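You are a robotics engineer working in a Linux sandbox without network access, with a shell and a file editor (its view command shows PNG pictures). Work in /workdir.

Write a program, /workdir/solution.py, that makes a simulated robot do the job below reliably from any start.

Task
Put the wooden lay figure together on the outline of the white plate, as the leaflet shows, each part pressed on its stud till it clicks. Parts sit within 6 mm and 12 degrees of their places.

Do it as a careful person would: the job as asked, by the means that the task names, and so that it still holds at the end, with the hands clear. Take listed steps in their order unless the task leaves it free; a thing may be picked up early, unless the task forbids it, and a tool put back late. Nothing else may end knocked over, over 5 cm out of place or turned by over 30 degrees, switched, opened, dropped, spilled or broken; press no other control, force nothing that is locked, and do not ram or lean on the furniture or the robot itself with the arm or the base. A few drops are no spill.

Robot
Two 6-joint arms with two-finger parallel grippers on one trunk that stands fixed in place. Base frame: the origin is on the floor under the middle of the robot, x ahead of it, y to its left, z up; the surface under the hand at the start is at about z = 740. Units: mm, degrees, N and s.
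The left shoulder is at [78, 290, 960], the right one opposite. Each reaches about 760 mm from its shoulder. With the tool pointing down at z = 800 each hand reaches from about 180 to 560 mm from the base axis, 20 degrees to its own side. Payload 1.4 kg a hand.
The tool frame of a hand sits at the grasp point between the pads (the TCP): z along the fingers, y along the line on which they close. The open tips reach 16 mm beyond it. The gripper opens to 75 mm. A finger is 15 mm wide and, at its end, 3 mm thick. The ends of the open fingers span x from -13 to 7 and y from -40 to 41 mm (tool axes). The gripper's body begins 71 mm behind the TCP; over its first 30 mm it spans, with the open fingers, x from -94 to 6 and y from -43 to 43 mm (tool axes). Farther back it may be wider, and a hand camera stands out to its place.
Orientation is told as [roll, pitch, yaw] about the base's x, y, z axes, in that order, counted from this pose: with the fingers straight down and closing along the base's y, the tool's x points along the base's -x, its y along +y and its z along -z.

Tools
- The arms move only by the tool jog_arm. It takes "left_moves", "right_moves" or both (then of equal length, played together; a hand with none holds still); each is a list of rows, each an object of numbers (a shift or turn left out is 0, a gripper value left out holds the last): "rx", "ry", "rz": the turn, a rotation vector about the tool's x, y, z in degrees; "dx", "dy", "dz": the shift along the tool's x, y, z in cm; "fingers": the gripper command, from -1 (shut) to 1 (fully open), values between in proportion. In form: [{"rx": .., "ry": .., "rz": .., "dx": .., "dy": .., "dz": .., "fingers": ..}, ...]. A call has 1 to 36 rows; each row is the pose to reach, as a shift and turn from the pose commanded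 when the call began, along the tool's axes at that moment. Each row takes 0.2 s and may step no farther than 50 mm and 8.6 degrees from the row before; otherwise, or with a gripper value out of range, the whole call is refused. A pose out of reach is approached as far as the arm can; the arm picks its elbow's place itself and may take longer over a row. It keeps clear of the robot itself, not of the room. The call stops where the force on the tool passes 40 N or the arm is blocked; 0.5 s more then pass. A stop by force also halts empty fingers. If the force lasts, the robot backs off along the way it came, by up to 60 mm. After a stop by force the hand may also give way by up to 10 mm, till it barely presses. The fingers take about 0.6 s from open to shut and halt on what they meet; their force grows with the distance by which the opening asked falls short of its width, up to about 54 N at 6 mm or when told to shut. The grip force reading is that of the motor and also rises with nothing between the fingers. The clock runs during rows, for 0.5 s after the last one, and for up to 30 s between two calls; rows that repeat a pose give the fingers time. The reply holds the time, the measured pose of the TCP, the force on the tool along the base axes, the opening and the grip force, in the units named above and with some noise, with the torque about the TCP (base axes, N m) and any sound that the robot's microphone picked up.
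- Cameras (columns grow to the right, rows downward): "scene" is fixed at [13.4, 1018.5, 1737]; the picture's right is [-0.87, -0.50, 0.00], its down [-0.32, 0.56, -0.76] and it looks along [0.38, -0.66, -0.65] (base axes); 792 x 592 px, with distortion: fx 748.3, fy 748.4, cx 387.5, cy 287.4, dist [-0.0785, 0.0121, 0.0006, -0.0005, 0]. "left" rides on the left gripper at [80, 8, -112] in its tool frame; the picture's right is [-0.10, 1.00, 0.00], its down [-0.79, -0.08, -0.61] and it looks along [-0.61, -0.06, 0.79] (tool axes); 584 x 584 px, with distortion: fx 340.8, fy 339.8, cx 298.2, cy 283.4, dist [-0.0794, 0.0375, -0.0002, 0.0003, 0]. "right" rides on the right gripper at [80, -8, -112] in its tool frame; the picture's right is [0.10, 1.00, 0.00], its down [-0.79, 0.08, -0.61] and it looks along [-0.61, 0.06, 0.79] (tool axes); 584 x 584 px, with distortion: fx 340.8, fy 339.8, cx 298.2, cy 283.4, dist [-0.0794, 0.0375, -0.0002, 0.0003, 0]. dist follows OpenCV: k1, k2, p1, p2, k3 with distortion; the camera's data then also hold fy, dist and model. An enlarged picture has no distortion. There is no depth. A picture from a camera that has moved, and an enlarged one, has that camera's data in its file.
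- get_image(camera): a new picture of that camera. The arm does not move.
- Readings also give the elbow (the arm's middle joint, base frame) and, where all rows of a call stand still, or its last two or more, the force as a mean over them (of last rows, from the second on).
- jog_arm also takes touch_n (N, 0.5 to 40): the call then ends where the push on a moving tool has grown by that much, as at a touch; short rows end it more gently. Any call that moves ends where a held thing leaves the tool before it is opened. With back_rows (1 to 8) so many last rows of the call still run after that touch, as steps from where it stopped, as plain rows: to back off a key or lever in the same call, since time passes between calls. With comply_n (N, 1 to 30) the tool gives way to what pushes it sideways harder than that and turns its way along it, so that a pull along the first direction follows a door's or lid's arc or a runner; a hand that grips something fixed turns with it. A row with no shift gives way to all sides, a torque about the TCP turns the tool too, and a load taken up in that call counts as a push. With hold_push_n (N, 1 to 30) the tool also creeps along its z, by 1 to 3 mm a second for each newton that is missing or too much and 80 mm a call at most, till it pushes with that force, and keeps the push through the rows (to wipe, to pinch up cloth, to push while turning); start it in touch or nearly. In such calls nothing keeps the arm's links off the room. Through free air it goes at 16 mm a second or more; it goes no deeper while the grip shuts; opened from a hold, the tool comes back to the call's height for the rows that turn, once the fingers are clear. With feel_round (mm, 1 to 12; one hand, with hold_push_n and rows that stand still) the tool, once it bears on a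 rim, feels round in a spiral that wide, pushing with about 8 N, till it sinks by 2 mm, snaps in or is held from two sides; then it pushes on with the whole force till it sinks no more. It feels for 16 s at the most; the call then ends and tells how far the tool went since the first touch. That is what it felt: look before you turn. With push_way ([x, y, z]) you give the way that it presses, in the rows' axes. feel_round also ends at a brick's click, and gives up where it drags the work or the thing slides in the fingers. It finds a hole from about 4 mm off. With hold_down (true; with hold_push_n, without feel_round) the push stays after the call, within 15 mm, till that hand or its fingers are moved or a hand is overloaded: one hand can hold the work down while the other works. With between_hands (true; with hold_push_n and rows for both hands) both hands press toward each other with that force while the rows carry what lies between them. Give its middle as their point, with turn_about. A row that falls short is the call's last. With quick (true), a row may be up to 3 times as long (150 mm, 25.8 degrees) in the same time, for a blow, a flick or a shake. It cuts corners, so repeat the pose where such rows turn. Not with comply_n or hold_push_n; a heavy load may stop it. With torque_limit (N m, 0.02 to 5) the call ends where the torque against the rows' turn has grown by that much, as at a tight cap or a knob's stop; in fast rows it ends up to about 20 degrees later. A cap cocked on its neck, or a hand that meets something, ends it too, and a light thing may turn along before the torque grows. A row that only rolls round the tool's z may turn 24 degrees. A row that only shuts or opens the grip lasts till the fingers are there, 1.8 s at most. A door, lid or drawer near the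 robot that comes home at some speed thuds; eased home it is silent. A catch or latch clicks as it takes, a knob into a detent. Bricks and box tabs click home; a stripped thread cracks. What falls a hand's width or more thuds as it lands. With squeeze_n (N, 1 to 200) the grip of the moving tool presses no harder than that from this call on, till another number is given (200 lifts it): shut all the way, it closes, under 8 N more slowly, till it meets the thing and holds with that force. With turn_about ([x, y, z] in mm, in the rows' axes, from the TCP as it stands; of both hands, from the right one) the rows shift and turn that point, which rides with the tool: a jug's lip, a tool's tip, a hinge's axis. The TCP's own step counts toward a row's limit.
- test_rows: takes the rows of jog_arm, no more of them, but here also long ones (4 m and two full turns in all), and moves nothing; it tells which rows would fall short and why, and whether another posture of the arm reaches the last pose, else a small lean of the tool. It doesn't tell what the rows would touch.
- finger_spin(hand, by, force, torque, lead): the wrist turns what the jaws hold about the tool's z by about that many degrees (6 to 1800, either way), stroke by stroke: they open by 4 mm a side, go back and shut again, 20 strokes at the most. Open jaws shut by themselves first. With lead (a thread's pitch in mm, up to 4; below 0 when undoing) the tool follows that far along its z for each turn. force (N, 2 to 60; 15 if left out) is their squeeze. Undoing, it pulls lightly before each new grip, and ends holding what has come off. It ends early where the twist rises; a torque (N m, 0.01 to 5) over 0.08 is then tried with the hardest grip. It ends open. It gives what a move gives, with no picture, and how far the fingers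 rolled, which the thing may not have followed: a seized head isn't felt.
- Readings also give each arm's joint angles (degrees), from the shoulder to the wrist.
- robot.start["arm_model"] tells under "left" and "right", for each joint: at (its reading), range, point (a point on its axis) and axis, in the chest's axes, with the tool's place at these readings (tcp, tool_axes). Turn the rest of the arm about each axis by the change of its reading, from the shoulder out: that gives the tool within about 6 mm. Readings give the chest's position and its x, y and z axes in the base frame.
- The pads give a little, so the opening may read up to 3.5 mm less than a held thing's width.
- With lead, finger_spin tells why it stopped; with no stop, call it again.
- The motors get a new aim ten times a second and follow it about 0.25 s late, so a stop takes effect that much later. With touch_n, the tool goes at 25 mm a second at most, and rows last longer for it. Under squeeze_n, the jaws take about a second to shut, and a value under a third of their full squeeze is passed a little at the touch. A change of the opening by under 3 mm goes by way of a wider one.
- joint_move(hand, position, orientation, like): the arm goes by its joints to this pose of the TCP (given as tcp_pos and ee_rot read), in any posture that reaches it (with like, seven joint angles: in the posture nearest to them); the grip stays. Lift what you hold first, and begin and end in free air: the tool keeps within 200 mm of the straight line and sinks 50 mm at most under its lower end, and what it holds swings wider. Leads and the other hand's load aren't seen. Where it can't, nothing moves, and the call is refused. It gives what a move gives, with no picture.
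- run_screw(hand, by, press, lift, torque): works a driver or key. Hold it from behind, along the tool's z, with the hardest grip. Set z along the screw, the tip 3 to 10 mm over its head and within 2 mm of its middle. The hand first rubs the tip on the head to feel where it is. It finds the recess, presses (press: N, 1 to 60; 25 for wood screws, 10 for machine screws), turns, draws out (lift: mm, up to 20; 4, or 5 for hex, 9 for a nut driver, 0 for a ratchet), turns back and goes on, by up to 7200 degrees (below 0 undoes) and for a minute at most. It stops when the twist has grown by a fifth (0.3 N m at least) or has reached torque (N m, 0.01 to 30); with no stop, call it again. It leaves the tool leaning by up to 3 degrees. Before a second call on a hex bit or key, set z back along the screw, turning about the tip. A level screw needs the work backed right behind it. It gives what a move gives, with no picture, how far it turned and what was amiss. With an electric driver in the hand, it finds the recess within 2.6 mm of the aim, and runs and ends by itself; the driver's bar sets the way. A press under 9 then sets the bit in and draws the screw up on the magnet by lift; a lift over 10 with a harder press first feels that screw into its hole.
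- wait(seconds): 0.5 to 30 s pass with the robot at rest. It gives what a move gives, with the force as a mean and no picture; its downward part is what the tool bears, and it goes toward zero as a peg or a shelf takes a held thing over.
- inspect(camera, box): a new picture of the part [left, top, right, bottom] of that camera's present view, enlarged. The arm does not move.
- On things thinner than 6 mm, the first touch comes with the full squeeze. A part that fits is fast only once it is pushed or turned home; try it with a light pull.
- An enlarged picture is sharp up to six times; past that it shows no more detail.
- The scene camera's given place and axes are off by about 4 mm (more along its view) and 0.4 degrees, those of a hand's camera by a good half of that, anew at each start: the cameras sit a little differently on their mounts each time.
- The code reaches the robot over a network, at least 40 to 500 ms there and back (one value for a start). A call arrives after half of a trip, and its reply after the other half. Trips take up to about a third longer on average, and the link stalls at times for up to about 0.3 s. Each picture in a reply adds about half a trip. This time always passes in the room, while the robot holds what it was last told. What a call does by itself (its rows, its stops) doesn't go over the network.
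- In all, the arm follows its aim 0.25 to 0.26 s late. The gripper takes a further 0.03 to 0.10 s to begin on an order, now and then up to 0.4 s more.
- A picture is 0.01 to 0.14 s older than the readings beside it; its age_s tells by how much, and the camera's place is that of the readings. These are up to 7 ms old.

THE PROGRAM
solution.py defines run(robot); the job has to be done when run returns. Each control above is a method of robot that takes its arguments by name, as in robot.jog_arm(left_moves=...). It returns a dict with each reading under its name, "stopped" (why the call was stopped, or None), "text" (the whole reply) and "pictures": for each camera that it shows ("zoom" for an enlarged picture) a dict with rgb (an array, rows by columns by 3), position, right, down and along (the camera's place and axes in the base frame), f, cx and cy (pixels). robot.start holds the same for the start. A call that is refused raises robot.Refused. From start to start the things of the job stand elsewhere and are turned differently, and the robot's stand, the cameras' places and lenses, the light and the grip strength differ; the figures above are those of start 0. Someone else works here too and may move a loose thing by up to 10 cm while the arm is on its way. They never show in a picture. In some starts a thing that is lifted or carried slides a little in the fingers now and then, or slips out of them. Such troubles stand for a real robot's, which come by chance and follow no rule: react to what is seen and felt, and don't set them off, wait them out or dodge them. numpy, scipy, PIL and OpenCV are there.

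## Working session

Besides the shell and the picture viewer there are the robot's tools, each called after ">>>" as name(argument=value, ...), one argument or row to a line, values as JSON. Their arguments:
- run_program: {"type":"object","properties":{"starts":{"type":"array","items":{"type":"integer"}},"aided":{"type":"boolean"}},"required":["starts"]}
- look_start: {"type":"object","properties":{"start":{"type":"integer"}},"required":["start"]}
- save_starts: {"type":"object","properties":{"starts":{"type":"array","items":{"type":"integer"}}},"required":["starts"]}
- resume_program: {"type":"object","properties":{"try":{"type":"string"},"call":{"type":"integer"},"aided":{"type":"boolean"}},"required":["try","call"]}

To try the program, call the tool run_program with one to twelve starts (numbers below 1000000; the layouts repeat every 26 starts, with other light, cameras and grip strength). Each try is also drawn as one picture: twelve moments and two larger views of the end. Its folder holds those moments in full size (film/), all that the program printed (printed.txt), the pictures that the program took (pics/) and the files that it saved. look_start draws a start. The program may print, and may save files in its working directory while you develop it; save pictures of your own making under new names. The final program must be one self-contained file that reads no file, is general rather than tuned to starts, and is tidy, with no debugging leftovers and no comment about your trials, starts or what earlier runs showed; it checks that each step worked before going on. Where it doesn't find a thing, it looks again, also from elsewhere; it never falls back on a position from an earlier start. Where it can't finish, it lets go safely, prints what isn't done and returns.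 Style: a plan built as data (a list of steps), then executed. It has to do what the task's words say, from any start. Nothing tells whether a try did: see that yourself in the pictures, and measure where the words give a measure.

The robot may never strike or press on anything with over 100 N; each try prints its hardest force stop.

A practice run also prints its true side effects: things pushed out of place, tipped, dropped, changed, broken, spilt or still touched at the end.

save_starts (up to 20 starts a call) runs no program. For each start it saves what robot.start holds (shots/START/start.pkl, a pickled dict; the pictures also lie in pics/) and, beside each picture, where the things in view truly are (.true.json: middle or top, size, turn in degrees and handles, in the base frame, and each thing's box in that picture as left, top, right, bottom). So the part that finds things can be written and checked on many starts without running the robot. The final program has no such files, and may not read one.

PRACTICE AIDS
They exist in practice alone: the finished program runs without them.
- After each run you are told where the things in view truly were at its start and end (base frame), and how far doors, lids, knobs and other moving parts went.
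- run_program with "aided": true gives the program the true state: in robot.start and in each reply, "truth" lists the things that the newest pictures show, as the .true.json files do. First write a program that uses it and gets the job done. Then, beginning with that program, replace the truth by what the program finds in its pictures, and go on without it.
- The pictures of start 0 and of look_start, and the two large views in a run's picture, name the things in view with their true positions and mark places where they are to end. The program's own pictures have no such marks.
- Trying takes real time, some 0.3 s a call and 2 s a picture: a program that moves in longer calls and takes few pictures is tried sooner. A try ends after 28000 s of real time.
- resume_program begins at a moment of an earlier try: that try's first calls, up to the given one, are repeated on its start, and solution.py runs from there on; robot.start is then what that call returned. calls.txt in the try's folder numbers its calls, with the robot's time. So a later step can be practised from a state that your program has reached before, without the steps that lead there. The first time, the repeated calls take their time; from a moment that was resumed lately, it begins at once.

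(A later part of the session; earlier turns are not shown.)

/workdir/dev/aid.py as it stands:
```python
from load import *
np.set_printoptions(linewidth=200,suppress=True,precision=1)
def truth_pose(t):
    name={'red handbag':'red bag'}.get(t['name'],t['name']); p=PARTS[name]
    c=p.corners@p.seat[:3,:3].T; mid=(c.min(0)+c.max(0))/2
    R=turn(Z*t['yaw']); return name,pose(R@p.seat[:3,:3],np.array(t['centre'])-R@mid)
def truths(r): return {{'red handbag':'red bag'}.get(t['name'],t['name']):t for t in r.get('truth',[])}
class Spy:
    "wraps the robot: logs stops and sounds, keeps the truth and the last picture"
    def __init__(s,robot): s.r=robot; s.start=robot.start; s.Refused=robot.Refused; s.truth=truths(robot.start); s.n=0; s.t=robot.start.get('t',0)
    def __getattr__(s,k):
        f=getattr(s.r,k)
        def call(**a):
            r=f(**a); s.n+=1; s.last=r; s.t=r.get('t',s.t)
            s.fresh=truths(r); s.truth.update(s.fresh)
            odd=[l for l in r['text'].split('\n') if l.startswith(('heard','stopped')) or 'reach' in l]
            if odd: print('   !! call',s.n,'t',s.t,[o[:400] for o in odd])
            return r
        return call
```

View /workdir/tmp/m.png

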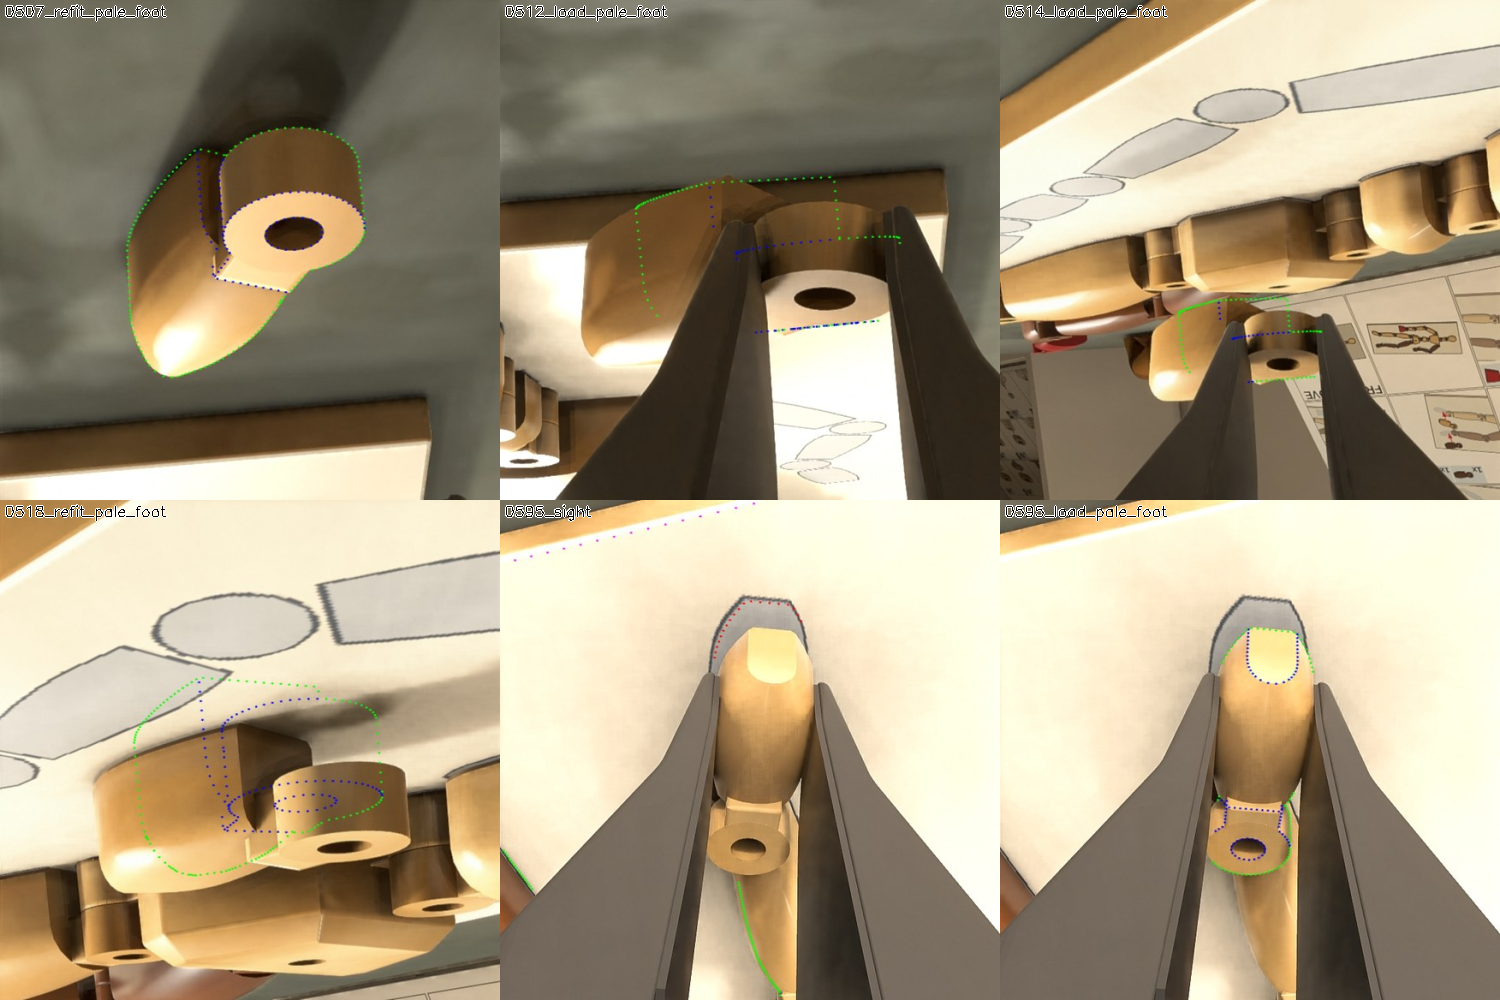

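```bash
cd /workdir; wc -l src/*.py dev/*.py; cat dev/drive.py; cat dev/load.py; cat solution.py | head -30
```

```text
    87 src/a_geometry.py
   264 src/b_kit.py
    85 src/c_arm.py
   201 src/d_vision.py
   245 src/e_motion.py
   109 src/f_plate.py
   127 src/g_sight.py
   261 src/h_grasp.py
   249 src/i_world.py
   222 src/j_hands.py
   327 src/k_job.py
    19 dev/aid.py
    15 dev/brief.py
    94 dev/drive.py
    31 dev/ex.py
    42 dev/kin.py
    46 dev/lab.py
    17 dev/load.py
    13 dev/loads.py
     8 dev/m.py
    26 dev/recs.py
   103 dev/shape0.py
  2591 total
from aid import *
import aid, traceback, functools, sys
CLOCK=[time.time()]; JOB=[None]; PIC=[0]
def log(*a): print('[%d %4.0f]'%(JOB[0].robot.n if JOB[0] else 0,time.time()-CLOCK[0]),*a,flush=True)
def wrap(cls,name,after=None,before=None):
    f=getattr(cls,name)
    @functools.wraps(f)
    def g(s,*a,**k):
        if before: before(s,*a,**k)
        r=f(s,*a,**k)
        if after: after(s,r,*a,**k)
        return r
    setattr(cls,name,g)
def keep(view,items,name):
    PIC[0]+=1; os.makedirs('dbg',exist_ok=True); cv2.imwrite('dbg/%04d_%s.jpg'%(JOB[0].robot.n,name.replace(' ','_')),overlay(view,items),[1,88])
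    nm=lambda sh:getattr(sh,'name','plate' if sh is PLATE else 'gripper')
    with open('fits.pkl','ab') as f: pickle.dump(dict(n=JOB[0].robot.n,tag=name,f=view.f,centre=view.centre,cam=view.T,width=JOB[0].busy and JOB[0].busy.width,blind=[(nm(a),b) for a,b in view.blind],
        group=[(nm(a),b) for a,b in items[0][0]],T=items[0][1],others=[(nm(a),b) for a,b in (items[0][2] if len(items[0])>2 else [])],png=cv2.imencode('.jpg',view.rgb[:,:,::-1],[1,97])[1]),f)
LAST={}
wrap(View,'fit',lambda s,r,*a,**k:LAST.setdefault('fits',[]).append(r))
def best():
    f=max(LAST.pop('fits',[Fit(I4,0,0,0)]),key=lambda f:f.share); return '%.2f/%.0f'%(f.share,f.seen)
def clear(*a,**k): LAST.pop('fits',None)
def b_sight(s,arm,view,*a,**k): clear(); LAST['rel']=inv(s.plate)@arm.tool
def a_sight(s,r,arm,view,*a,**k):
    log('   sight',arm.hand[0],r,best(),twist_between(LAST['rel'],inv(s.plate)@arm.tool))
    if s.load or not r: keep(view,[([(PLATE,I4)]+[(PARTS[n],T) for n,T in s.placed.items()],s.plate)],'sight')
wrap(World,'sight_plate',a_sight,b_sight)
def a_refit(s,r,view,name,T,*a):
    log('   refit',name,best(),None if r is None else twist_between(T,r)); keep(view,[([(PARTS[name],I4)],T if r is None else r)],'refit_'+name)
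wrap(World,'refit',a_refit,clear)
def b_load(s,*a,**k): clear(); LAST['G']=s.load.tool
def a_load(s,r,arm,view,*a):
    log('   load',r,best(),twist_between(I4,LAST['G']@inv(s.load.tool))); b=view.blind.pop(); keep(view,[([(s.load.part,I4)],view.T@b[1])],'load_'+s.load.part.name); view.blind.append(b)
wrap(World,'refit_load',a_load,b_load)
def b_pl(s,view,name): clear(); LAST['P']=s.placed[name]
wrap(Job,'refit_placed',lambda s,r,view,name:(log('   placed',name,r,best(),twist_between(LAST['P'],s.placed[name])[2:5],'off',np.array(s.off_outline(name))),keep(view,[([(PARTS[name],I4)],s.plate@s.placed[name],s.things(name))],'placed_'+name)),b_pl)
def a_study(s,r,spot,names):
    o=sorted(r,key=lambda k:-r[k].score); log('   study',spot.round(),[(k,round(float(r[k].share),2),round(float(r[k].score),2),int(tilt(r[k].T))) for k in o[:2]])
wrap(World,'study',a_study)
def a_plan(s,r,name,later=None):
    arm,g,o,lim=r; T=s.loose[name]; tip=apply(g.T,[1.2,0,16])
    log(' plan',name,arm.hand,'at',T[:3,3].round(),'tilt %.0f'%tilt(T),'tip',tip,'lean %.0f'%np.degrees(np.arcsin(-g.T[2,0])),'w %.1f open %.1f cost %.1f'%(g.width,o,g.cost),'slack %.0f'%arm.slack(T@g.T),'direct' if lim else 'staged')
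wrap(Job,'pick_plan',a_plan)
wrap(Job,'put_down_plan',lambda s,r,*a,**k:log('   spot cost %.1f'%r[0],None if r[1] is None else r[1][:3,3].round()))
wrap(Job,'insert',lambda s,r,name,*a:log(' inserted',r,name in s.placed,'joints',s.joints(),'of',len(s.placed)),lambda s,name,*a:log(' insert',name,s.busy.hand,np.array(a),'slack %.0f'%s.busy.slack(s.plate@s.seat_of(name)@seat_roll(a[0])@s.load.tool)))
wrap(Job,'press',lambda s,r,name:log(' pressed',name,s.busy.hand,'joints',s.joints(),'of',len(s.placed)))
wrap(World,'search',None,lambda s,name,near:log(' SEARCH',name,near.round()))
wrap(Arm,'grip',lambda s,r,o,**k:log('   grip %.1f -> %.1f'%(o,s.width),s.force))
def a_seat(s,r,arm,n):
    mouth=EYE_BOTTOM*Z*bool(PARTS[n].parent); S=s.plate@s.seat_of(n); T=s.load.at(arm)
    log('     EYE',apply(T,mouth)-apply(S,mouth),'turn',twist_between(S,T)[:3]@S[:3,:3],'F',arm.force,r)
wrap(Job,'look_at_seat',a_seat)
wrap(Job,'hand_over',lambda s,r,g:log(' handed over'),lambda s,g:log(' HANDOVER',s.load.part.name))
wrap(Job,'unload',None,lambda s:log(' UNLOAD'))
wrap(Job,'turn_joint',None,lambda s,n:log(' TURN JOINT',n,s.off_outline(n)))
wrap(Job,'measure_figure',lambda s,r:log(' figure: unseen',r,'off',np.array([s.off_outline(n)[0] for n in s.placed])))
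NOTES=[]
def note(s,e): log('SETBACK',e); NOTES.append('%d %s'%(s.robot.n,e))
Job.note=note
wrap(Arm,'find_fingers',lambda s,r:log('   fingers',r,best(),(s.mount@inv(s.camera))[:3,3]),clear)
def checkpoint(job,i):
    robot=job.robot; job.robot=None
    for a in job.arms: a.robot=None; a.reply=None
    os.makedirs('ck',exist_ok=True)
    st=dict(vars(job)); st['belief']=vars(job.belief); st['bench']=job.bench and vars(job.bench); st['busy']=job.busy and job.arms.index(job.busy)
    st['arms']=[{k:v for k,v in vars(a).items() if k not in('belief','sounds')} for a in job.arms]; st['load']=None
    pickle.dump((st,i,robot.n),open('ck/%02d_%04d.pkl'%(i,robot.n),'wb'))
    job.robot=robot
    for a in job.arms: a.robot=robot
def restore(robot,path):
    st,i,n=pickle.load(open(path,'rb')); job=Job.__new__(Job); vars(job).update(st); job.robot=robot; robot.n=n
    job.belief=Belief(); vars(job.belief).update(st['belief'])
    job.bench=Bench.__new__(Bench); vars(job.bench).update(st['bench']); job.arms=[]
    r=robot.wait(seconds=.5)
    for d in st['arms']:
        a=Arm.__new__(Arm); vars(a).update(d); a.robot,a.belief,a.sounds=robot,job.belief,job.sounds; a.take(r); job.arms.append(a)
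    job.busy=None if st['busy'] is None else job.arms[st['busy']]; job.load=st['load'] and (PARTS[st['load'][0]],st['load'][1])
    return job,i
def drive(robot,resume=None,stop=None,plan=None,style=None):
    robot=Spy(robot); CLOCK[0]=time.time(); out=open('log.txt','w'); real=sys.stdout; sys.stdout=out; notes=NOTES; notes.clear()
    job,first=restore(robot,resume) if resume else (Job(robot),0); JOB[0]=job
    rng=np.random.default_rng(int(abs(robot.start['left_tcp_pos'][0])*10))
    try:
        for i,(step,*args) in list(enumerate(plan or PLAN))[first:stop]:
            if i: checkpoint(job,i)
            STYLE[0]=int(rng.integers(2)) if style is None else style
            log('STEP',i,step,args,'style',STYLE[0])
            if job.attempt(step,*args): notes.append('GAVE UP'); break
    except Exception: traceback.print_exc(file=out); notes.append(traceback.format_exc()[-300:])
    out.flush(); sys.stdout=real
    off=np.array([job.off_outline(n) for n in job.placed] or [[0,0]]).max(0)
    print('step %d placed %d joints %d unheard %d snaps %d pops %d off %.1f mm %.1f deg real %.0f cpu %.0f'%(i,len(job.placed),job.joints(),job.unheard,job.sounds.count('snap'),job.sounds.count('pop'),*off,time.time()-CLOCK[0],time.process_time()),*notes[:8],sep=' | ')
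    return job
import glob,os
os.environ.setdefault('OMP_NUM_THREADS','1'); os.environ.setdefault('OPENBLAS_NUM_THREADS','1')
for _f in sorted(glob.glob('/workdir/src/*.py')): exec(compile(open(_f).read(),_f,'exec'))
import pickle,time
def overlay(view,items,scale=1.0,crop=None):
    im=cv2.resize(view.rgb[:,:,::-1],None,fx=scale,fy=scale,interpolation=cv2.INTER_CUBIC if scale>1 else cv2.INTER_AREA)
    for group,T,*o in items:
        c=view.outline(group,T,o[0] if o else ())
        for u,k in zip((view.project(apply(T,c.points))+.5)*scale-.5,c.kinds):
            cv2.circle(im,(int(u[0]*16),int(u[1]*16)),10,[(0,255,0),(255,0,0),(0,0,255),(255,0,255)][int(k)],-1,cv2.LINE_AA,4)
    return im
def montage(ims,cols,path,size=None):
    size=size or ims[0].shape[1::-1]
    ims=[cv2.resize(i,size,interpolation=cv2.INTER_AREA) for i in ims]
    while len(ims)%cols: ims.append(np.zeros_like(ims[0]))
    cv2.imwrite(path,np.vstack([np.hstack(ims[i:i+cols]) for i in range(0,len(ims),cols)]))
I4=np.eye(4)
import sys; sys.path.insert(0,'/workdir/dev')
from load import *
def run(robot):
    job=Job(robot); rng=np.random.default_rng(0); out=[]
    for arm in job.arms:
        other=job.arms[arm is job.arms[0]]; job.park(other); job.travel(arm,pose(DOWN,[380,250*SIDE[arm.hand],900])); s=SIDE[arm.hand]
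        for i in range(260):
            while True:
                p=np.array([rng.uniform(210,400),s*rng.uniform(-120,620),rng.uniform(752,850)])
                yaw=np.degrees(np.arctan2(p[1]-300*s,p[0]-60))+rng.uniform(-110,110)
                T=pose(turn(rng.normal(0,9,3))@turn(yaw*Z)@turn(-rng.uniform(-35,55)*Y)@DOWN,p)
                q,st=joints_for(arm.hand,T)
                if min((q-JOINT_RANGE[:,0]).min(),(JOINT_RANGE[:,1]-q).min())>3 and st<512: break
            path=[shifted(T,[70,0,40]),T]
            try: r=robot.test_rows(**{arm.hand+'_moves':arm.rows(arm.read,path)})
            except robot.Refused as e: print(e); continue
            out.append((arm.hand,T,r['text']))
        job.park(arm)
    pickle.dump(out,open('body.pkl','wb'))
    print(len(out),sum('body' in o[2] for o in out)); print(*[o[2][:300] for o in out if 'body' in o[2]][:3],sep='\n'); print(out[0][2][:200])
```

```bash
cd /workdir; cat src/a_geometry.py src/b_kit.py src/c_arm.py
```

```text
"""Puts the wooden lay figure together on its plate.

Every part is found by fitting its solid model to the pictures.  The hand camera then tells where the held
part's eye lies against the stud, and the arm is corrected till the two agree before it presses.
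Lengths are in mm and angles in degrees; poses are 4 x 4 matrices in the base frame unless said otherwise.
"""
import re
from dataclasses import dataclass, replace
from functools import cached_property, lru_cache

import cv2
import numpy as np
from numpy.linalg import inv, norm
from scipy.optimize import linear_sum_assignment
from scipy.spatial import ConvexHull
from scipy.spatial.transform import Rotation

cv2.setNumThreads(1)

# ------------------------------------------------------------------------------------------------ geometry

X, Y, Z = np.eye(3)
HERE = np.eye(4)


def unit(v):
    v = np.asarray(v, float)
    return v / np.maximum(norm(v, axis=-1, keepdims=True), 1e-12)


def turn(vector):
    """Rotation matrix of a rotation vector."""
    return Rotation.from_rotvec(vector, degrees=True).as_matrix()


def turn_of(R):
    return Rotation.from_matrix(R).as_rotvec(degrees=True)


def turn_between(a, b):
    axis = np.cross(a, b)
    return turn(unit(axis) * np.degrees(np.arctan2(norm(axis), np.dot(a, b))))


def pose(R=None, p=(0, 0, 0)):
    R, p = np.eye(3) if R is None else np.asarray(R), np.asarray(p, float)
    T = np.zeros(np.broadcast_shapes(R.shape[:-2], p.shape[:-1]) + (4, 4))
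    T[..., :3, :3], T[..., :3, 3], T[..., 3, 3] = R, p, 1
    return T


def apply(T, points):
    points = np.asarray(points, float)
    if points.ndim == 1:
        return T[..., :3, :3] @ points + T[..., :3, 3]
    return points @ np.swapaxes(T[..., :3, :3], -1, -2) + T[..., None, :3, 3]


def shifted(T, by):
    return pose(p=by) @ T


def turned_about(point, R):
    return pose(R, point - R @ point)


def heading(T):
    return np.degrees(np.arctan2(T[..., 1, 0], T[..., 0, 0]))


def tilt(T):
    return np.degrees(np.arccos(np.clip(T[..., 2, 2], -1, 1)))


def wrapped(angle):
    return (angle + 180) % 360 - 180


def blend(A, B, t):
    return pose(turn(t * turn_of(B[:3, :3] @ A[:3, :3].T)) @ A[:3, :3], A[:3, 3] + t * (B[:3, 3] - A[:3, 3]))


def gap(A, B):
    """Distance and angle between two poses."""
    return norm(A[:3, 3] - B[:3, 3]), norm(turn_of(A[:3, :3].T @ B[:3, :3]))


# ------------------------------------------------------------------------------------------------- the kit

LUG_RADIUS, LUG_TOP, EYE_BOTTOM, EYE_TOP, HOLE_RADIUS = 8.0, 7.5, 7.7, 15.5, 3.25
STUD_RADIUS, STUD_TOP, PLATE_STUD_TOP, BODY_START = 2.95, 15.0, 17.0, 9.5
PLATE_CORNERS = np.array([[-226, -95.6], [243.8, -95.6], [243.8, 99], [-226, 99]])
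PELVIS_PLAN = np.array([[-20, 17], [-20, -17], [6, -27], [15, -24], [15, 24], [6, 27]])

# Bodies: half widths at nine even stations; height at the start, the highest point and the end; the share of
# the height up to which the sides stand upright.
BODIES = {
    "waist": ([11, 12, 12.7, 13, 13, 13, 12.7, 12, 11], (17.6, 19, 17.6), .48),
    "chest": ([14, 17.1, 20, 22.8, 25, 26.3, 26.9, 26.7, 26], (18, 22, 20), .5),
    "neck": ([7.4, 7.2, 7.05, 7, 7, 7, 7.05, 7.2, 7.4], (17, 17, 17), .47),
    "head": ([7, 10.5, 12.9, 14.3, 14.9, 14.7, 13.9, 11.4, 7.2], (18, 22, 18), .44),
    "thigh": ([9.5, 11.1, 11.9, 11.8, 11.5, 10.8, 10, 9.1, 8], (18, 20, 16.8), .51),
    "shin": ([8.1, 9.4, 10, 9.8, 9.5, 8.8, 8, 7.2, 6.45], (16.7, 18, 15.6), .52),
    "foot": ([7, 7.85, 8.45, 8.8, 8.95, 8.7, 7.9, 6.4, 4.1], (15.2, 16, 14), .58),
    "upper arm": ([8, 8.8, 9.3, 9.45, 9.35, 9.1, 8.75, 8.15, 7.5], (16.7, 18, 16.2), .52),
    "forearm": ([7.05, 7.85, 8.35, 8.45, 8.15, 7.65, 7.2, 6.6, 6], (15.8, 17, 14.9), .59),
    "hand": ([6, 7, 7.75, 8, 8, 8, 7.75, 7, 6], (14, 16, 14), .59),
    "bag": ([12, 12.95, 13.9, 14.75, 15.6, 16.3, 16.9, 17.5, 18], (14.8, 16, 16), .65),
}

# The leaflet, step by step: the part, what it is pressed onto, where its eye and its far end lie on the outline
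# (origin at the plate's stud, x towards the feet), and where its own studs stand.
LEAFLET = [
    ("wooden pelvis", None, (0, 0), (25, 0), [(-30, 0), (25, -18), (25, 18)]),
    ("wooden waist", "wooden pelvis", (-30, 0), (-66, 2), [(-66, 2)]),
    ("wooden chest", "wooden waist", (-66, 2), (-130, 3), [(-130, 3), (-112, -36), (-112, 41)]),
    ("wooden neck", "wooden chest", (-130, 3), (-160, 1), [(-160, 1)]),
    ("wooden head", "wooden neck", (-160, 1), (-207, -2), []),
    ("dark thigh", "wooden pelvis", (25, 18), (103, 44), [(103, 44)]),
    ("pale thigh", "wooden pelvis", (25, -18), (106, -31), [(106, -31)]),
    ("dark shin", "dark thigh", (103, 44), (184, 34), [(184, 34)]),
    ("pale shin", "pale thigh", (106, -31), (188, -36), [(188, -36)]),
    ("dark foot", "dark shin", (184, 34), (222, 45), []),
    ("pale foot", "pale shin", (188, -36), (225, -50), []),
    ("dark upper arm", "wooden chest", (-112, 41), (-64, 80), [(-64, 80)]),
    ("pale upper arm", "wooden chest", (-112, -36), (-62, -72), [(-62, -72)]),
    ("dark forearm", "dark upper arm", (-64, 80), (-13, 62), [(-13, 62)]),
    ("pale forearm", "pale upper arm", (-62, -72), (-8, -68), [(-8, -68)]),
    ("dark hand", "dark forearm", (-13, 62), (23, 72), []),
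    ("pale hand", "pale forearm", (-8, -68), (34, -68), [(34, -68)]),
    ("red bag", "pale hand", (34, -68), (73, -68), []),
]

RIM, CREASE, LINE, BORDER = range(4)  # kinds of contour: against the background, within a part, printed, the plate's edge


def ring(centre, radius, z, n=28):
    a = np.arange(n) * 2 * np.pi / n
    return np.c_[centre[0] + radius * np.cos(a), centre[1] + radius * np.sin(a), np.full(n, z)]


def prism(plan, z0, z1):
    return np.array([[*p[:2], z] for p in plan for z in (z0, z1)], float)


def bar(a, b, z0, z1):
    side = 5 * np.cross(Z, unit([*(b - a)[:2], 0]))[:2]
    return prism([a[:2] + side, a[:2] - side, b[:2] + side, b[:2] - side], z0, z1)


def stud(at, bottom, top):
    return np.vstack([ring(at, STUD_RADIUS, bottom, 12), ring(at, STUD_RADIUS, top - 2.5, 12), ring(at, 1.45, top, 12)])


def along(polygon, step):
    """Evenly spaced points and tangents round a closed polygon."""
    points, tangents = [], []
    for a, b in zip(polygon, np.roll(polygon, -1, 0)):
        n = max(1, round(norm(b - a) / step))
        points.append(a + np.outer((np.arange(n) + .5) / n, b - a))
        tangents.append(np.tile(unit(b - a), (n, 1)))
    return np.vstack(points), np.vstack(tangents)


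class Solid:
    """A convex piece."""

    def __init__(self, points):
        self.hull = ConvexHull(points)
        self.points = self.hull.points[self.hull.vertices]
        self.planes = np.unique(self.hull.equations.round(3), axis=0)
        self.centre = (self.points.min(0) + self.points.max(0)) / 2
        self.radius = norm(self.points - self.centre, axis=1).max()

    def depth(self, points):
        """How far outside the points lie (below 0: inside)."""
        return (points @ self.planes[:, :3].T + self.planes[:, 3]).max(-1)

    def crossed(self, points, eye, grow):
        """Which lines of sight meet the piece: in front of their point, and anywhere."""
        front, anywhere = np.zeros((2, len(points)), bool)
        rays = eye - points
        off = norm(np.cross(self.centre - points, rays), axis=1) / norm(rays, axis=1)
        k = np.flatnonzero(off < self.radius + grow + .1)
        if len(k):
            start = points[k] @ self.planes[:, :3].T + self.planes[:, 3]
            rate = rays[k] @ self.planes[:, :3].T + 1e-9
            t = (grow - start) / rate
            enter, leave = np.where(rate < 0, t, -9).max(1), np.where(rate > 0, t, 9).min(1)
            anywhere[k] = enter < leave
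            front[k] = anywhere[k] & (leave > 0) & (enter < 1) | (start.max(1) < .1)
        return front, anywhere

    def skin(self, density=3):
        """Points strewn over the surface, so many to the square mm."""
        a, b, c = np.moveaxis(self.hull.points[self.hull.simplices], 1, 0)
        k = np.repeat(np.arange(len(a)), np.ceil(density * norm(np.cross(b - a, c - a), axis=1) / 2).astype(int))
        weights = np.random.default_rng(0).dirichlet([1, 1, 1], len(k)).T[..., None]
        return np.vstack([self.points, weights[0] * a[k] + weights[1] * b[k] + weights[2] * c[k]])

    def edges(self, step):
        """Rows of point, tangent, the normals of the two faces and length along the piece's edges."""
        hull, rows = self.hull, []
        normals = hull.equations[:, :3]
        for face, (corners, neighbours) in enumerate(zip(hull.simplices, hull.neighbors)):
            for k, other in enumerate(neighbours):
                if other > face and normals[face] @ normals[other] < .99999:
                    a, b = hull.points[corners[k - 1]], hull.points[corners[k - 2]]
                    length = norm(b - a)
                    n = max(1, round(length / step))
                    rest = [*((b - a) / length), *normals[face], *normals[other], length / n]
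                    rows += [[*(a + (i + .5) / n * (b - a)), *rest] for i in range(n)]
        return np.array(rows)


@dataclass
class Contour:
    points: np.ndarray
    normals: np.ndarray  # across both the edge and the line of sight, outwards
    kinds: np.ndarray
    lengths: np.ndarray

    def __getitem__(self, k):
        return Contour(self.points[k], self.normals[k], self.kinds[k], self.lengths[k])

    def moved(self, T):
        return Contour(apply(T, self.points), self.normals @ T[:3, :3].T, self.kinds, self.lengths)

    @staticmethod
    def of(points, tangents, outwards, kinds, lengths, eye):
        normals = unit(np.cross(tangents, eye - points))
        normals *= np.where((normals * outwards).sum(1) < 0, -1, 1)[:, None]
        return Contour(points, normals, kinds, lengths)

    @staticmethod
    def joined(contours):
        return Contour(*(np.concatenate(field) for field in zip(*(vars(c).values() for c in contours))))


class Shape:
    """Convex pieces, with the rims of a hole through them at the given heights."""

    def __init__(self, pieces, hole=()):
        self.solids = [Solid(p) for p in pieces]
        self.corners = np.vstack([s.points for s in self.solids])
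        self.middle = (self.corners.min(0) + self.corners.max(0)) / 2
        self.radius = norm(self.corners - self.middle, axis=1).max()
        edges = [s.edges(1.0) for s in self.solids]
        owners = [np.full(len(e), i) for i, e in enumerate(edges)]
        for z, up in zip(hole, (-Z, Z)):
            points, tangents = along(ring((0, 0), HOLE_RADIUS, z, 20), 9)
            edges.append(np.c_[points, tangents, np.tile([*up, *up, 1.5], (len(points), 1))])
            owners.append(np.full(len(points), -1))
        self.edge, self.owner = np.vstack(edges), np.concatenate(owners)
        self.sharp = ((self.edge[:, 6:9] * self.edge[:, 9:12]).sum(1) < .6) | (self.owner < 0)

    @cached_property
    def skin(self):
        return np.vstack([s.skin() for s in self.solids])

    def pieces(self, T, grow=0.):
        return [apply(T, s.points + grow * unit(s.points - s.centre) if grow else s.points) for s in self.solids]

    def hides(self, points, eye, grow):
        hidden = np.zeros(len(points), bool)
        rays = eye - points
        k = np.flatnonzero(norm(np.cross(self.middle - points, rays), axis=1) < (self.radius + grow) * norm(rays, axis=1))
        if len(k):
            for solid in self.solids:
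                hidden[k] |= solid.crossed(points[k], eye, grow)[0]
        return hidden

    def contour(self, eye):
        rays = eye - self.edge[:, :3]
        first, second = (self.edge[:, 6:9] * rays).sum(1) > 0, (self.edge[:, 9:12] * rays).sum(1) > 0
        k = np.flatnonzero((first != second) | (self.sharp & first & second))
        edge, owner, rim = self.edge[k], self.owner[k], (first != second)[k]
        seen = np.ones(len(k), bool)
        for i, solid in enumerate(self.solids):
            others = np.flatnonzero((owner != i) & seen)
            lifted = edge[others, :3] + .2 * edge[others, 6:9] * (owner[others, None] < 0)
            front, anywhere = solid.crossed(lifted, eye, -.05)
            seen[others[front]] = False
            rim[others[anywhere]] = False
        edge = edge[seen]
        return Contour.of(edge[:, :3], edge[:, 3:6], edge[:, 6:9] + edge[:, 9:12], np.where(rim[seen], RIM, CREASE),
                          edge[:, 12], eye)


class Part(Shape):
    """A part in its own frame: the origin under its eye, x along it, z up."""

    def __init__(self, name, parent, eye, end, studs):
        self.name, self.parent = name, parent
        shade, self.kind = name.split(" ", 1)
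        self.colour = "pale" if shade == "wooden" else shade
        way = np.subtract(end, eye)
        self.length = norm(way)
        self.seat = pose(turn(Z * np.degrees(np.arctan2(way[1], way[0]))), [*eye, 0])
        self.studs = [apply(inv(self.seat), [*s, 0]) for s in studs]
        if self.kind == "pelvis":
            self.plan, hole = PELVIS_PLAN, (0, 20)
            top = self.plan.mean(0) + .8 * (self.plan - self.plan.mean(0))
            pieces = [np.vstack([prism(self.plan, 0, 15.2), prism(top, 20, 20)])]
        else:
            widths, heights, upright = BODIES[self.kind]
            xs = np.linspace(BODY_START, self.length - (BODY_START if studs else 0), 9)
            self.plan = np.vstack([np.c_[xs, np.negative(widths)], np.c_[xs, widths][::-1]])
            hole = EYE_BOTTOM, EYE_TOP
            pieces = [self.body(xs, np.array(widths), heights, upright),
                      prism(ring((0, 0), LUG_RADIUS, 0), EYE_BOTTOM, EYE_TOP), bar(4 * X, 11.5 * X, EYE_BOTTOM, EYE_TOP)]
        for at in self.studs:
            inwards = -np.sign(at[1]) * Y if abs(at[1]) > 30 else -np.sign(at[0]) * X
            pieces += [prism(ring(at, LUG_RADIUS, 0), 0, LUG_TOP), stud(at, LUG_TOP, STUD_TOP),
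                       bar(at, at + 16 * inwards, 0, LUG_TOP)]
        super().__init__(pieces, hole)

    @staticmethod
    def body(xs, widths, heights, upright):
        peak = widths.argmax()
        ends = np.where(np.arange(9) < peak, 0, -1)
        swell = (widths - widths[ends]) / np.maximum(widths[peak] - widths[ends], 1e-6)
        low = np.array(heights)[ends]
        arc, sections = np.linspace(0, np.pi, 11), []
        for x, w, h in zip(xs, widths, low + swell.clip(0, 1) * (heights[1] - low)):
            dome = h * (upright + (1 - upright) * np.sin(arc))
            sections += [np.c_[np.full(11, x), w * np.cos(arc), dome], [[x, w, 0], [x, -w, 0]]]
        return np.vstack(sections)


class Plate(Shape):
    """The white plate: its printed outline, its edges and its stud."""

    def __init__(self, parts):
        super().__init__([stud((0, 0), 0, PLATE_STUD_TOP)])
        self.figures = [apply(p.seat, np.c_[p.plan, np.zeros(len(p.plan))]) for p in parts]
        self.figures += [ring(p.seat[:2, 3], 7.92, 0, 36) for p in parts]
        lines = [along(f, 1.5) for f in self.figures]
        border = along(np.c_[PLATE_CORNERS, np.zeros(4)], 3)
        self.points, self.tangents = (np.vstack(x) for x in zip(*lines, border))
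        self.kinds = np.where(np.arange(len(self.points)) < len(self.points) - len(border[0]), LINE, BORDER)

    def contour(self, eye):
        return Contour.of(self.points, self.tangents, np.cross(self.tangents, Z), self.kinds,
                          np.full(len(self.points), 1.5), eye)


PARTS = {row[0]: Part(*row) for row in LEAFLET}
PLATE = Plate(PARTS.values())


# ------------------------------------------------------------------------------------- the arms and grippers

SIDE = {"left": 1, "right": -1}
DOWN = np.diag([-1., 1, -1])  # the tool's axes at roll, pitch and yaw 0
UPPER_ARM, FOREARM, ELBOW_OFFSET, WRIST_LINK, HAND_LENGTH, HAND_OFFSET = 264.04, 252.21, 13.76, 74.05, 166.28, 44.0
JOINT_RANGE = np.array([[-148, 173], [-88, 118], [2, 175], [-88, 88], [2, 178], [-118, 118]])
FULL_STRETCH, FULL_OPENING, FINGER_TIP = 516.0, 75.0, 16.0


def joints_for(hand, T):
    """Joint angles and the stretch from shoulder to wrist for tool poses."""
    s, x, z = SIDE[hand], T[..., :3, 0], T[..., :3, 2]
    wrist = T[..., :3, 3] - HAND_LENGTH * z - HAND_OFFSET * x - [60, 300 * s, 960]
    bearing = np.arctan2(wrist[..., 1], wrist[..., 0])
    out = np.stack([np.cos(bearing), np.sin(bearing), 0 * bearing], -1)
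    pitch = np.arctan2((z * out).sum(-1), z[..., 2]) % (2 * np.pi)
    r = np.hypot(wrist[..., 0], wrist[..., 1]) - 20 - WRIST_LINK * np.sin(pitch)
    h = wrist[..., 2] - WRIST_LINK * np.cos(pitch)
    stretch = np.hypot(r, h)
    bend = np.arccos(np.clip((stretch ** 2 - UPPER_ARM ** 2 - FOREARM ** 2) / (2 * UPPER_ARM * FOREARM), -1, 1))
    lift = np.arctan2(r, h) - np.arctan2(FOREARM * np.sin(bend), UPPER_ARM + FOREARM * np.cos(bend))
    swing = np.arcsin(np.clip((z * np.cross(Z, out)).sum(-1), -1, 1))
    x0 = np.cos(pitch)[..., None] * out - np.sin(pitch)[..., None] * Z
    roll = np.arctan2((x * np.cross(z, x0)).sum(-1), (x * x0).sum(-1))
    q = np.degrees(np.stack([-s * bearing, lift, bend, pitch - lift - bend, s * swing, -s * roll], -1))
    return q + [0, 0, ELBOW_OFFSET, -ELBOW_OFFSET, 90, 0], stretch


def tool_for(hand, q):
    s = SIDE[hand]
    R = turn(-s * q[0] * Z)
    p = np.array([60, 300 * s, 960]) + 20 * R[:, 0]
    for angle, length in ((q[1], UPPER_ARM), (q[2] - ELBOW_OFFSET, FOREARM), (q[3] + ELBOW_OFFSET, WRIST_LINK)):
        R = R @ turn(angle * Y)
        p = p + length * R[:, 2]
    R = R @ turn(-s * (q[4] - 90) * X) @ turn(-s * q[5] * Z)
    return pose(R, p + HAND_LENGTH * R[:, 2] + HAND_OFFSET * R[:, 0])


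def read_tool(reading, hand):
    R = Rotation.from_euler("xyz", reading[hand + "_ee_rot"], degrees=True).as_matrix() @ DOWN
    return pose(R, reading[hand + "_tcp_pos"])


# A finger in sections: z, x from and to, and the inner and outer face counted from the pad.
FINGER = np.array([[16, -4, 6.5, 0, 2.8], [-12, -31, 6.5, .3, 7.5], [-36, -56, 6.5, .8, 16.5], [-54, -94, 6.5, 1, 23.5],
                   [-72, -96, 6.5, 1, 25]])


def finger_piece(opening, side, sections):
    return np.array([[x, side * (opening / 2 + y), z] for z, x0, x1, y0, y1 in sections for x in (x0, x1) for y in (y0, y1)])


@lru_cache(maxsize=None)
def gripper_shape(opening):
    fingers = [finger_piece(opening, side, sections) for side in (-1, 1) for sections in (FINGER[:2], FINGER[1:])]
    return Shape([prism([(-96, -46), (-96, 46), (8, -46), (8, 46)], -101, -66)] + fingers)


def finger_tips(opening):
    """The ends of the fingers, with only their outline against the background to go by."""
    tips = Shape([finger_piece(opening, side, FINGER[:2]) for side in (-1, 1)])
    free = tips.edge[:, 2] > FINGER[1, 0] + .5
    tips.edge, tips.owner, tips.sharp = tips.edge[free], tips.owner[free], np.zeros(free.sum(), bool)
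    return tips


@lru_cache(maxsize=None)
def gripper_points(opening):
    """Points along the edges of the fingers, and with some room to spare round the gripper's body and camera."""
    z = np.r_[16:-12:-2.5, -12:-70:-5]
    x0, x1, y0, y1 = (np.interp(-z, -FINGER[:, 0], FINGER[:, i]) for i in (1, 2, 3, 4))
    spare = np.interp(-z, [0, 60], [0, 4])
    edges = [np.c_[x, side * (opening / 2 + y), z] for side in (-1, 1) for x in (x0 - spare, x1 + spare) for y in (y0, y1 + spare)]
    tips = [[1.2, side * (opening / 2 + y), FINGER_TIP] for side in (-1, 1) for y in FINGER[0, 3:]]
    body = along(np.array([[-100, -49, -64], [10, -49, -64], [10, 49, -64], [-100, 49, -64.]]), 10)[0]
    camera = [[x, y, z] for x in (62, 100) for y in (-30, -10, 10, 30) for z in (-92, -135)]
    wrist = [[x, y, z] for x in (-50, 90) for y in (-48, 0, 48) for z in (-135, -200)]
    return np.vstack(edges + [tips, body, camera, wrist])


def outside_gripper(points, opening):
    """How far the nearest of each set of points keeps from the gripper, its camera and its wrist."""
    rear = Solid(prism([(-100, -49), (-100, 49), (105, -49), (105, 49)], -200, -88))
    return np.min([solid.depth(points).min(-1) for solid in [rear, *gripper_shape(opening).solids]], axis=0)
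```

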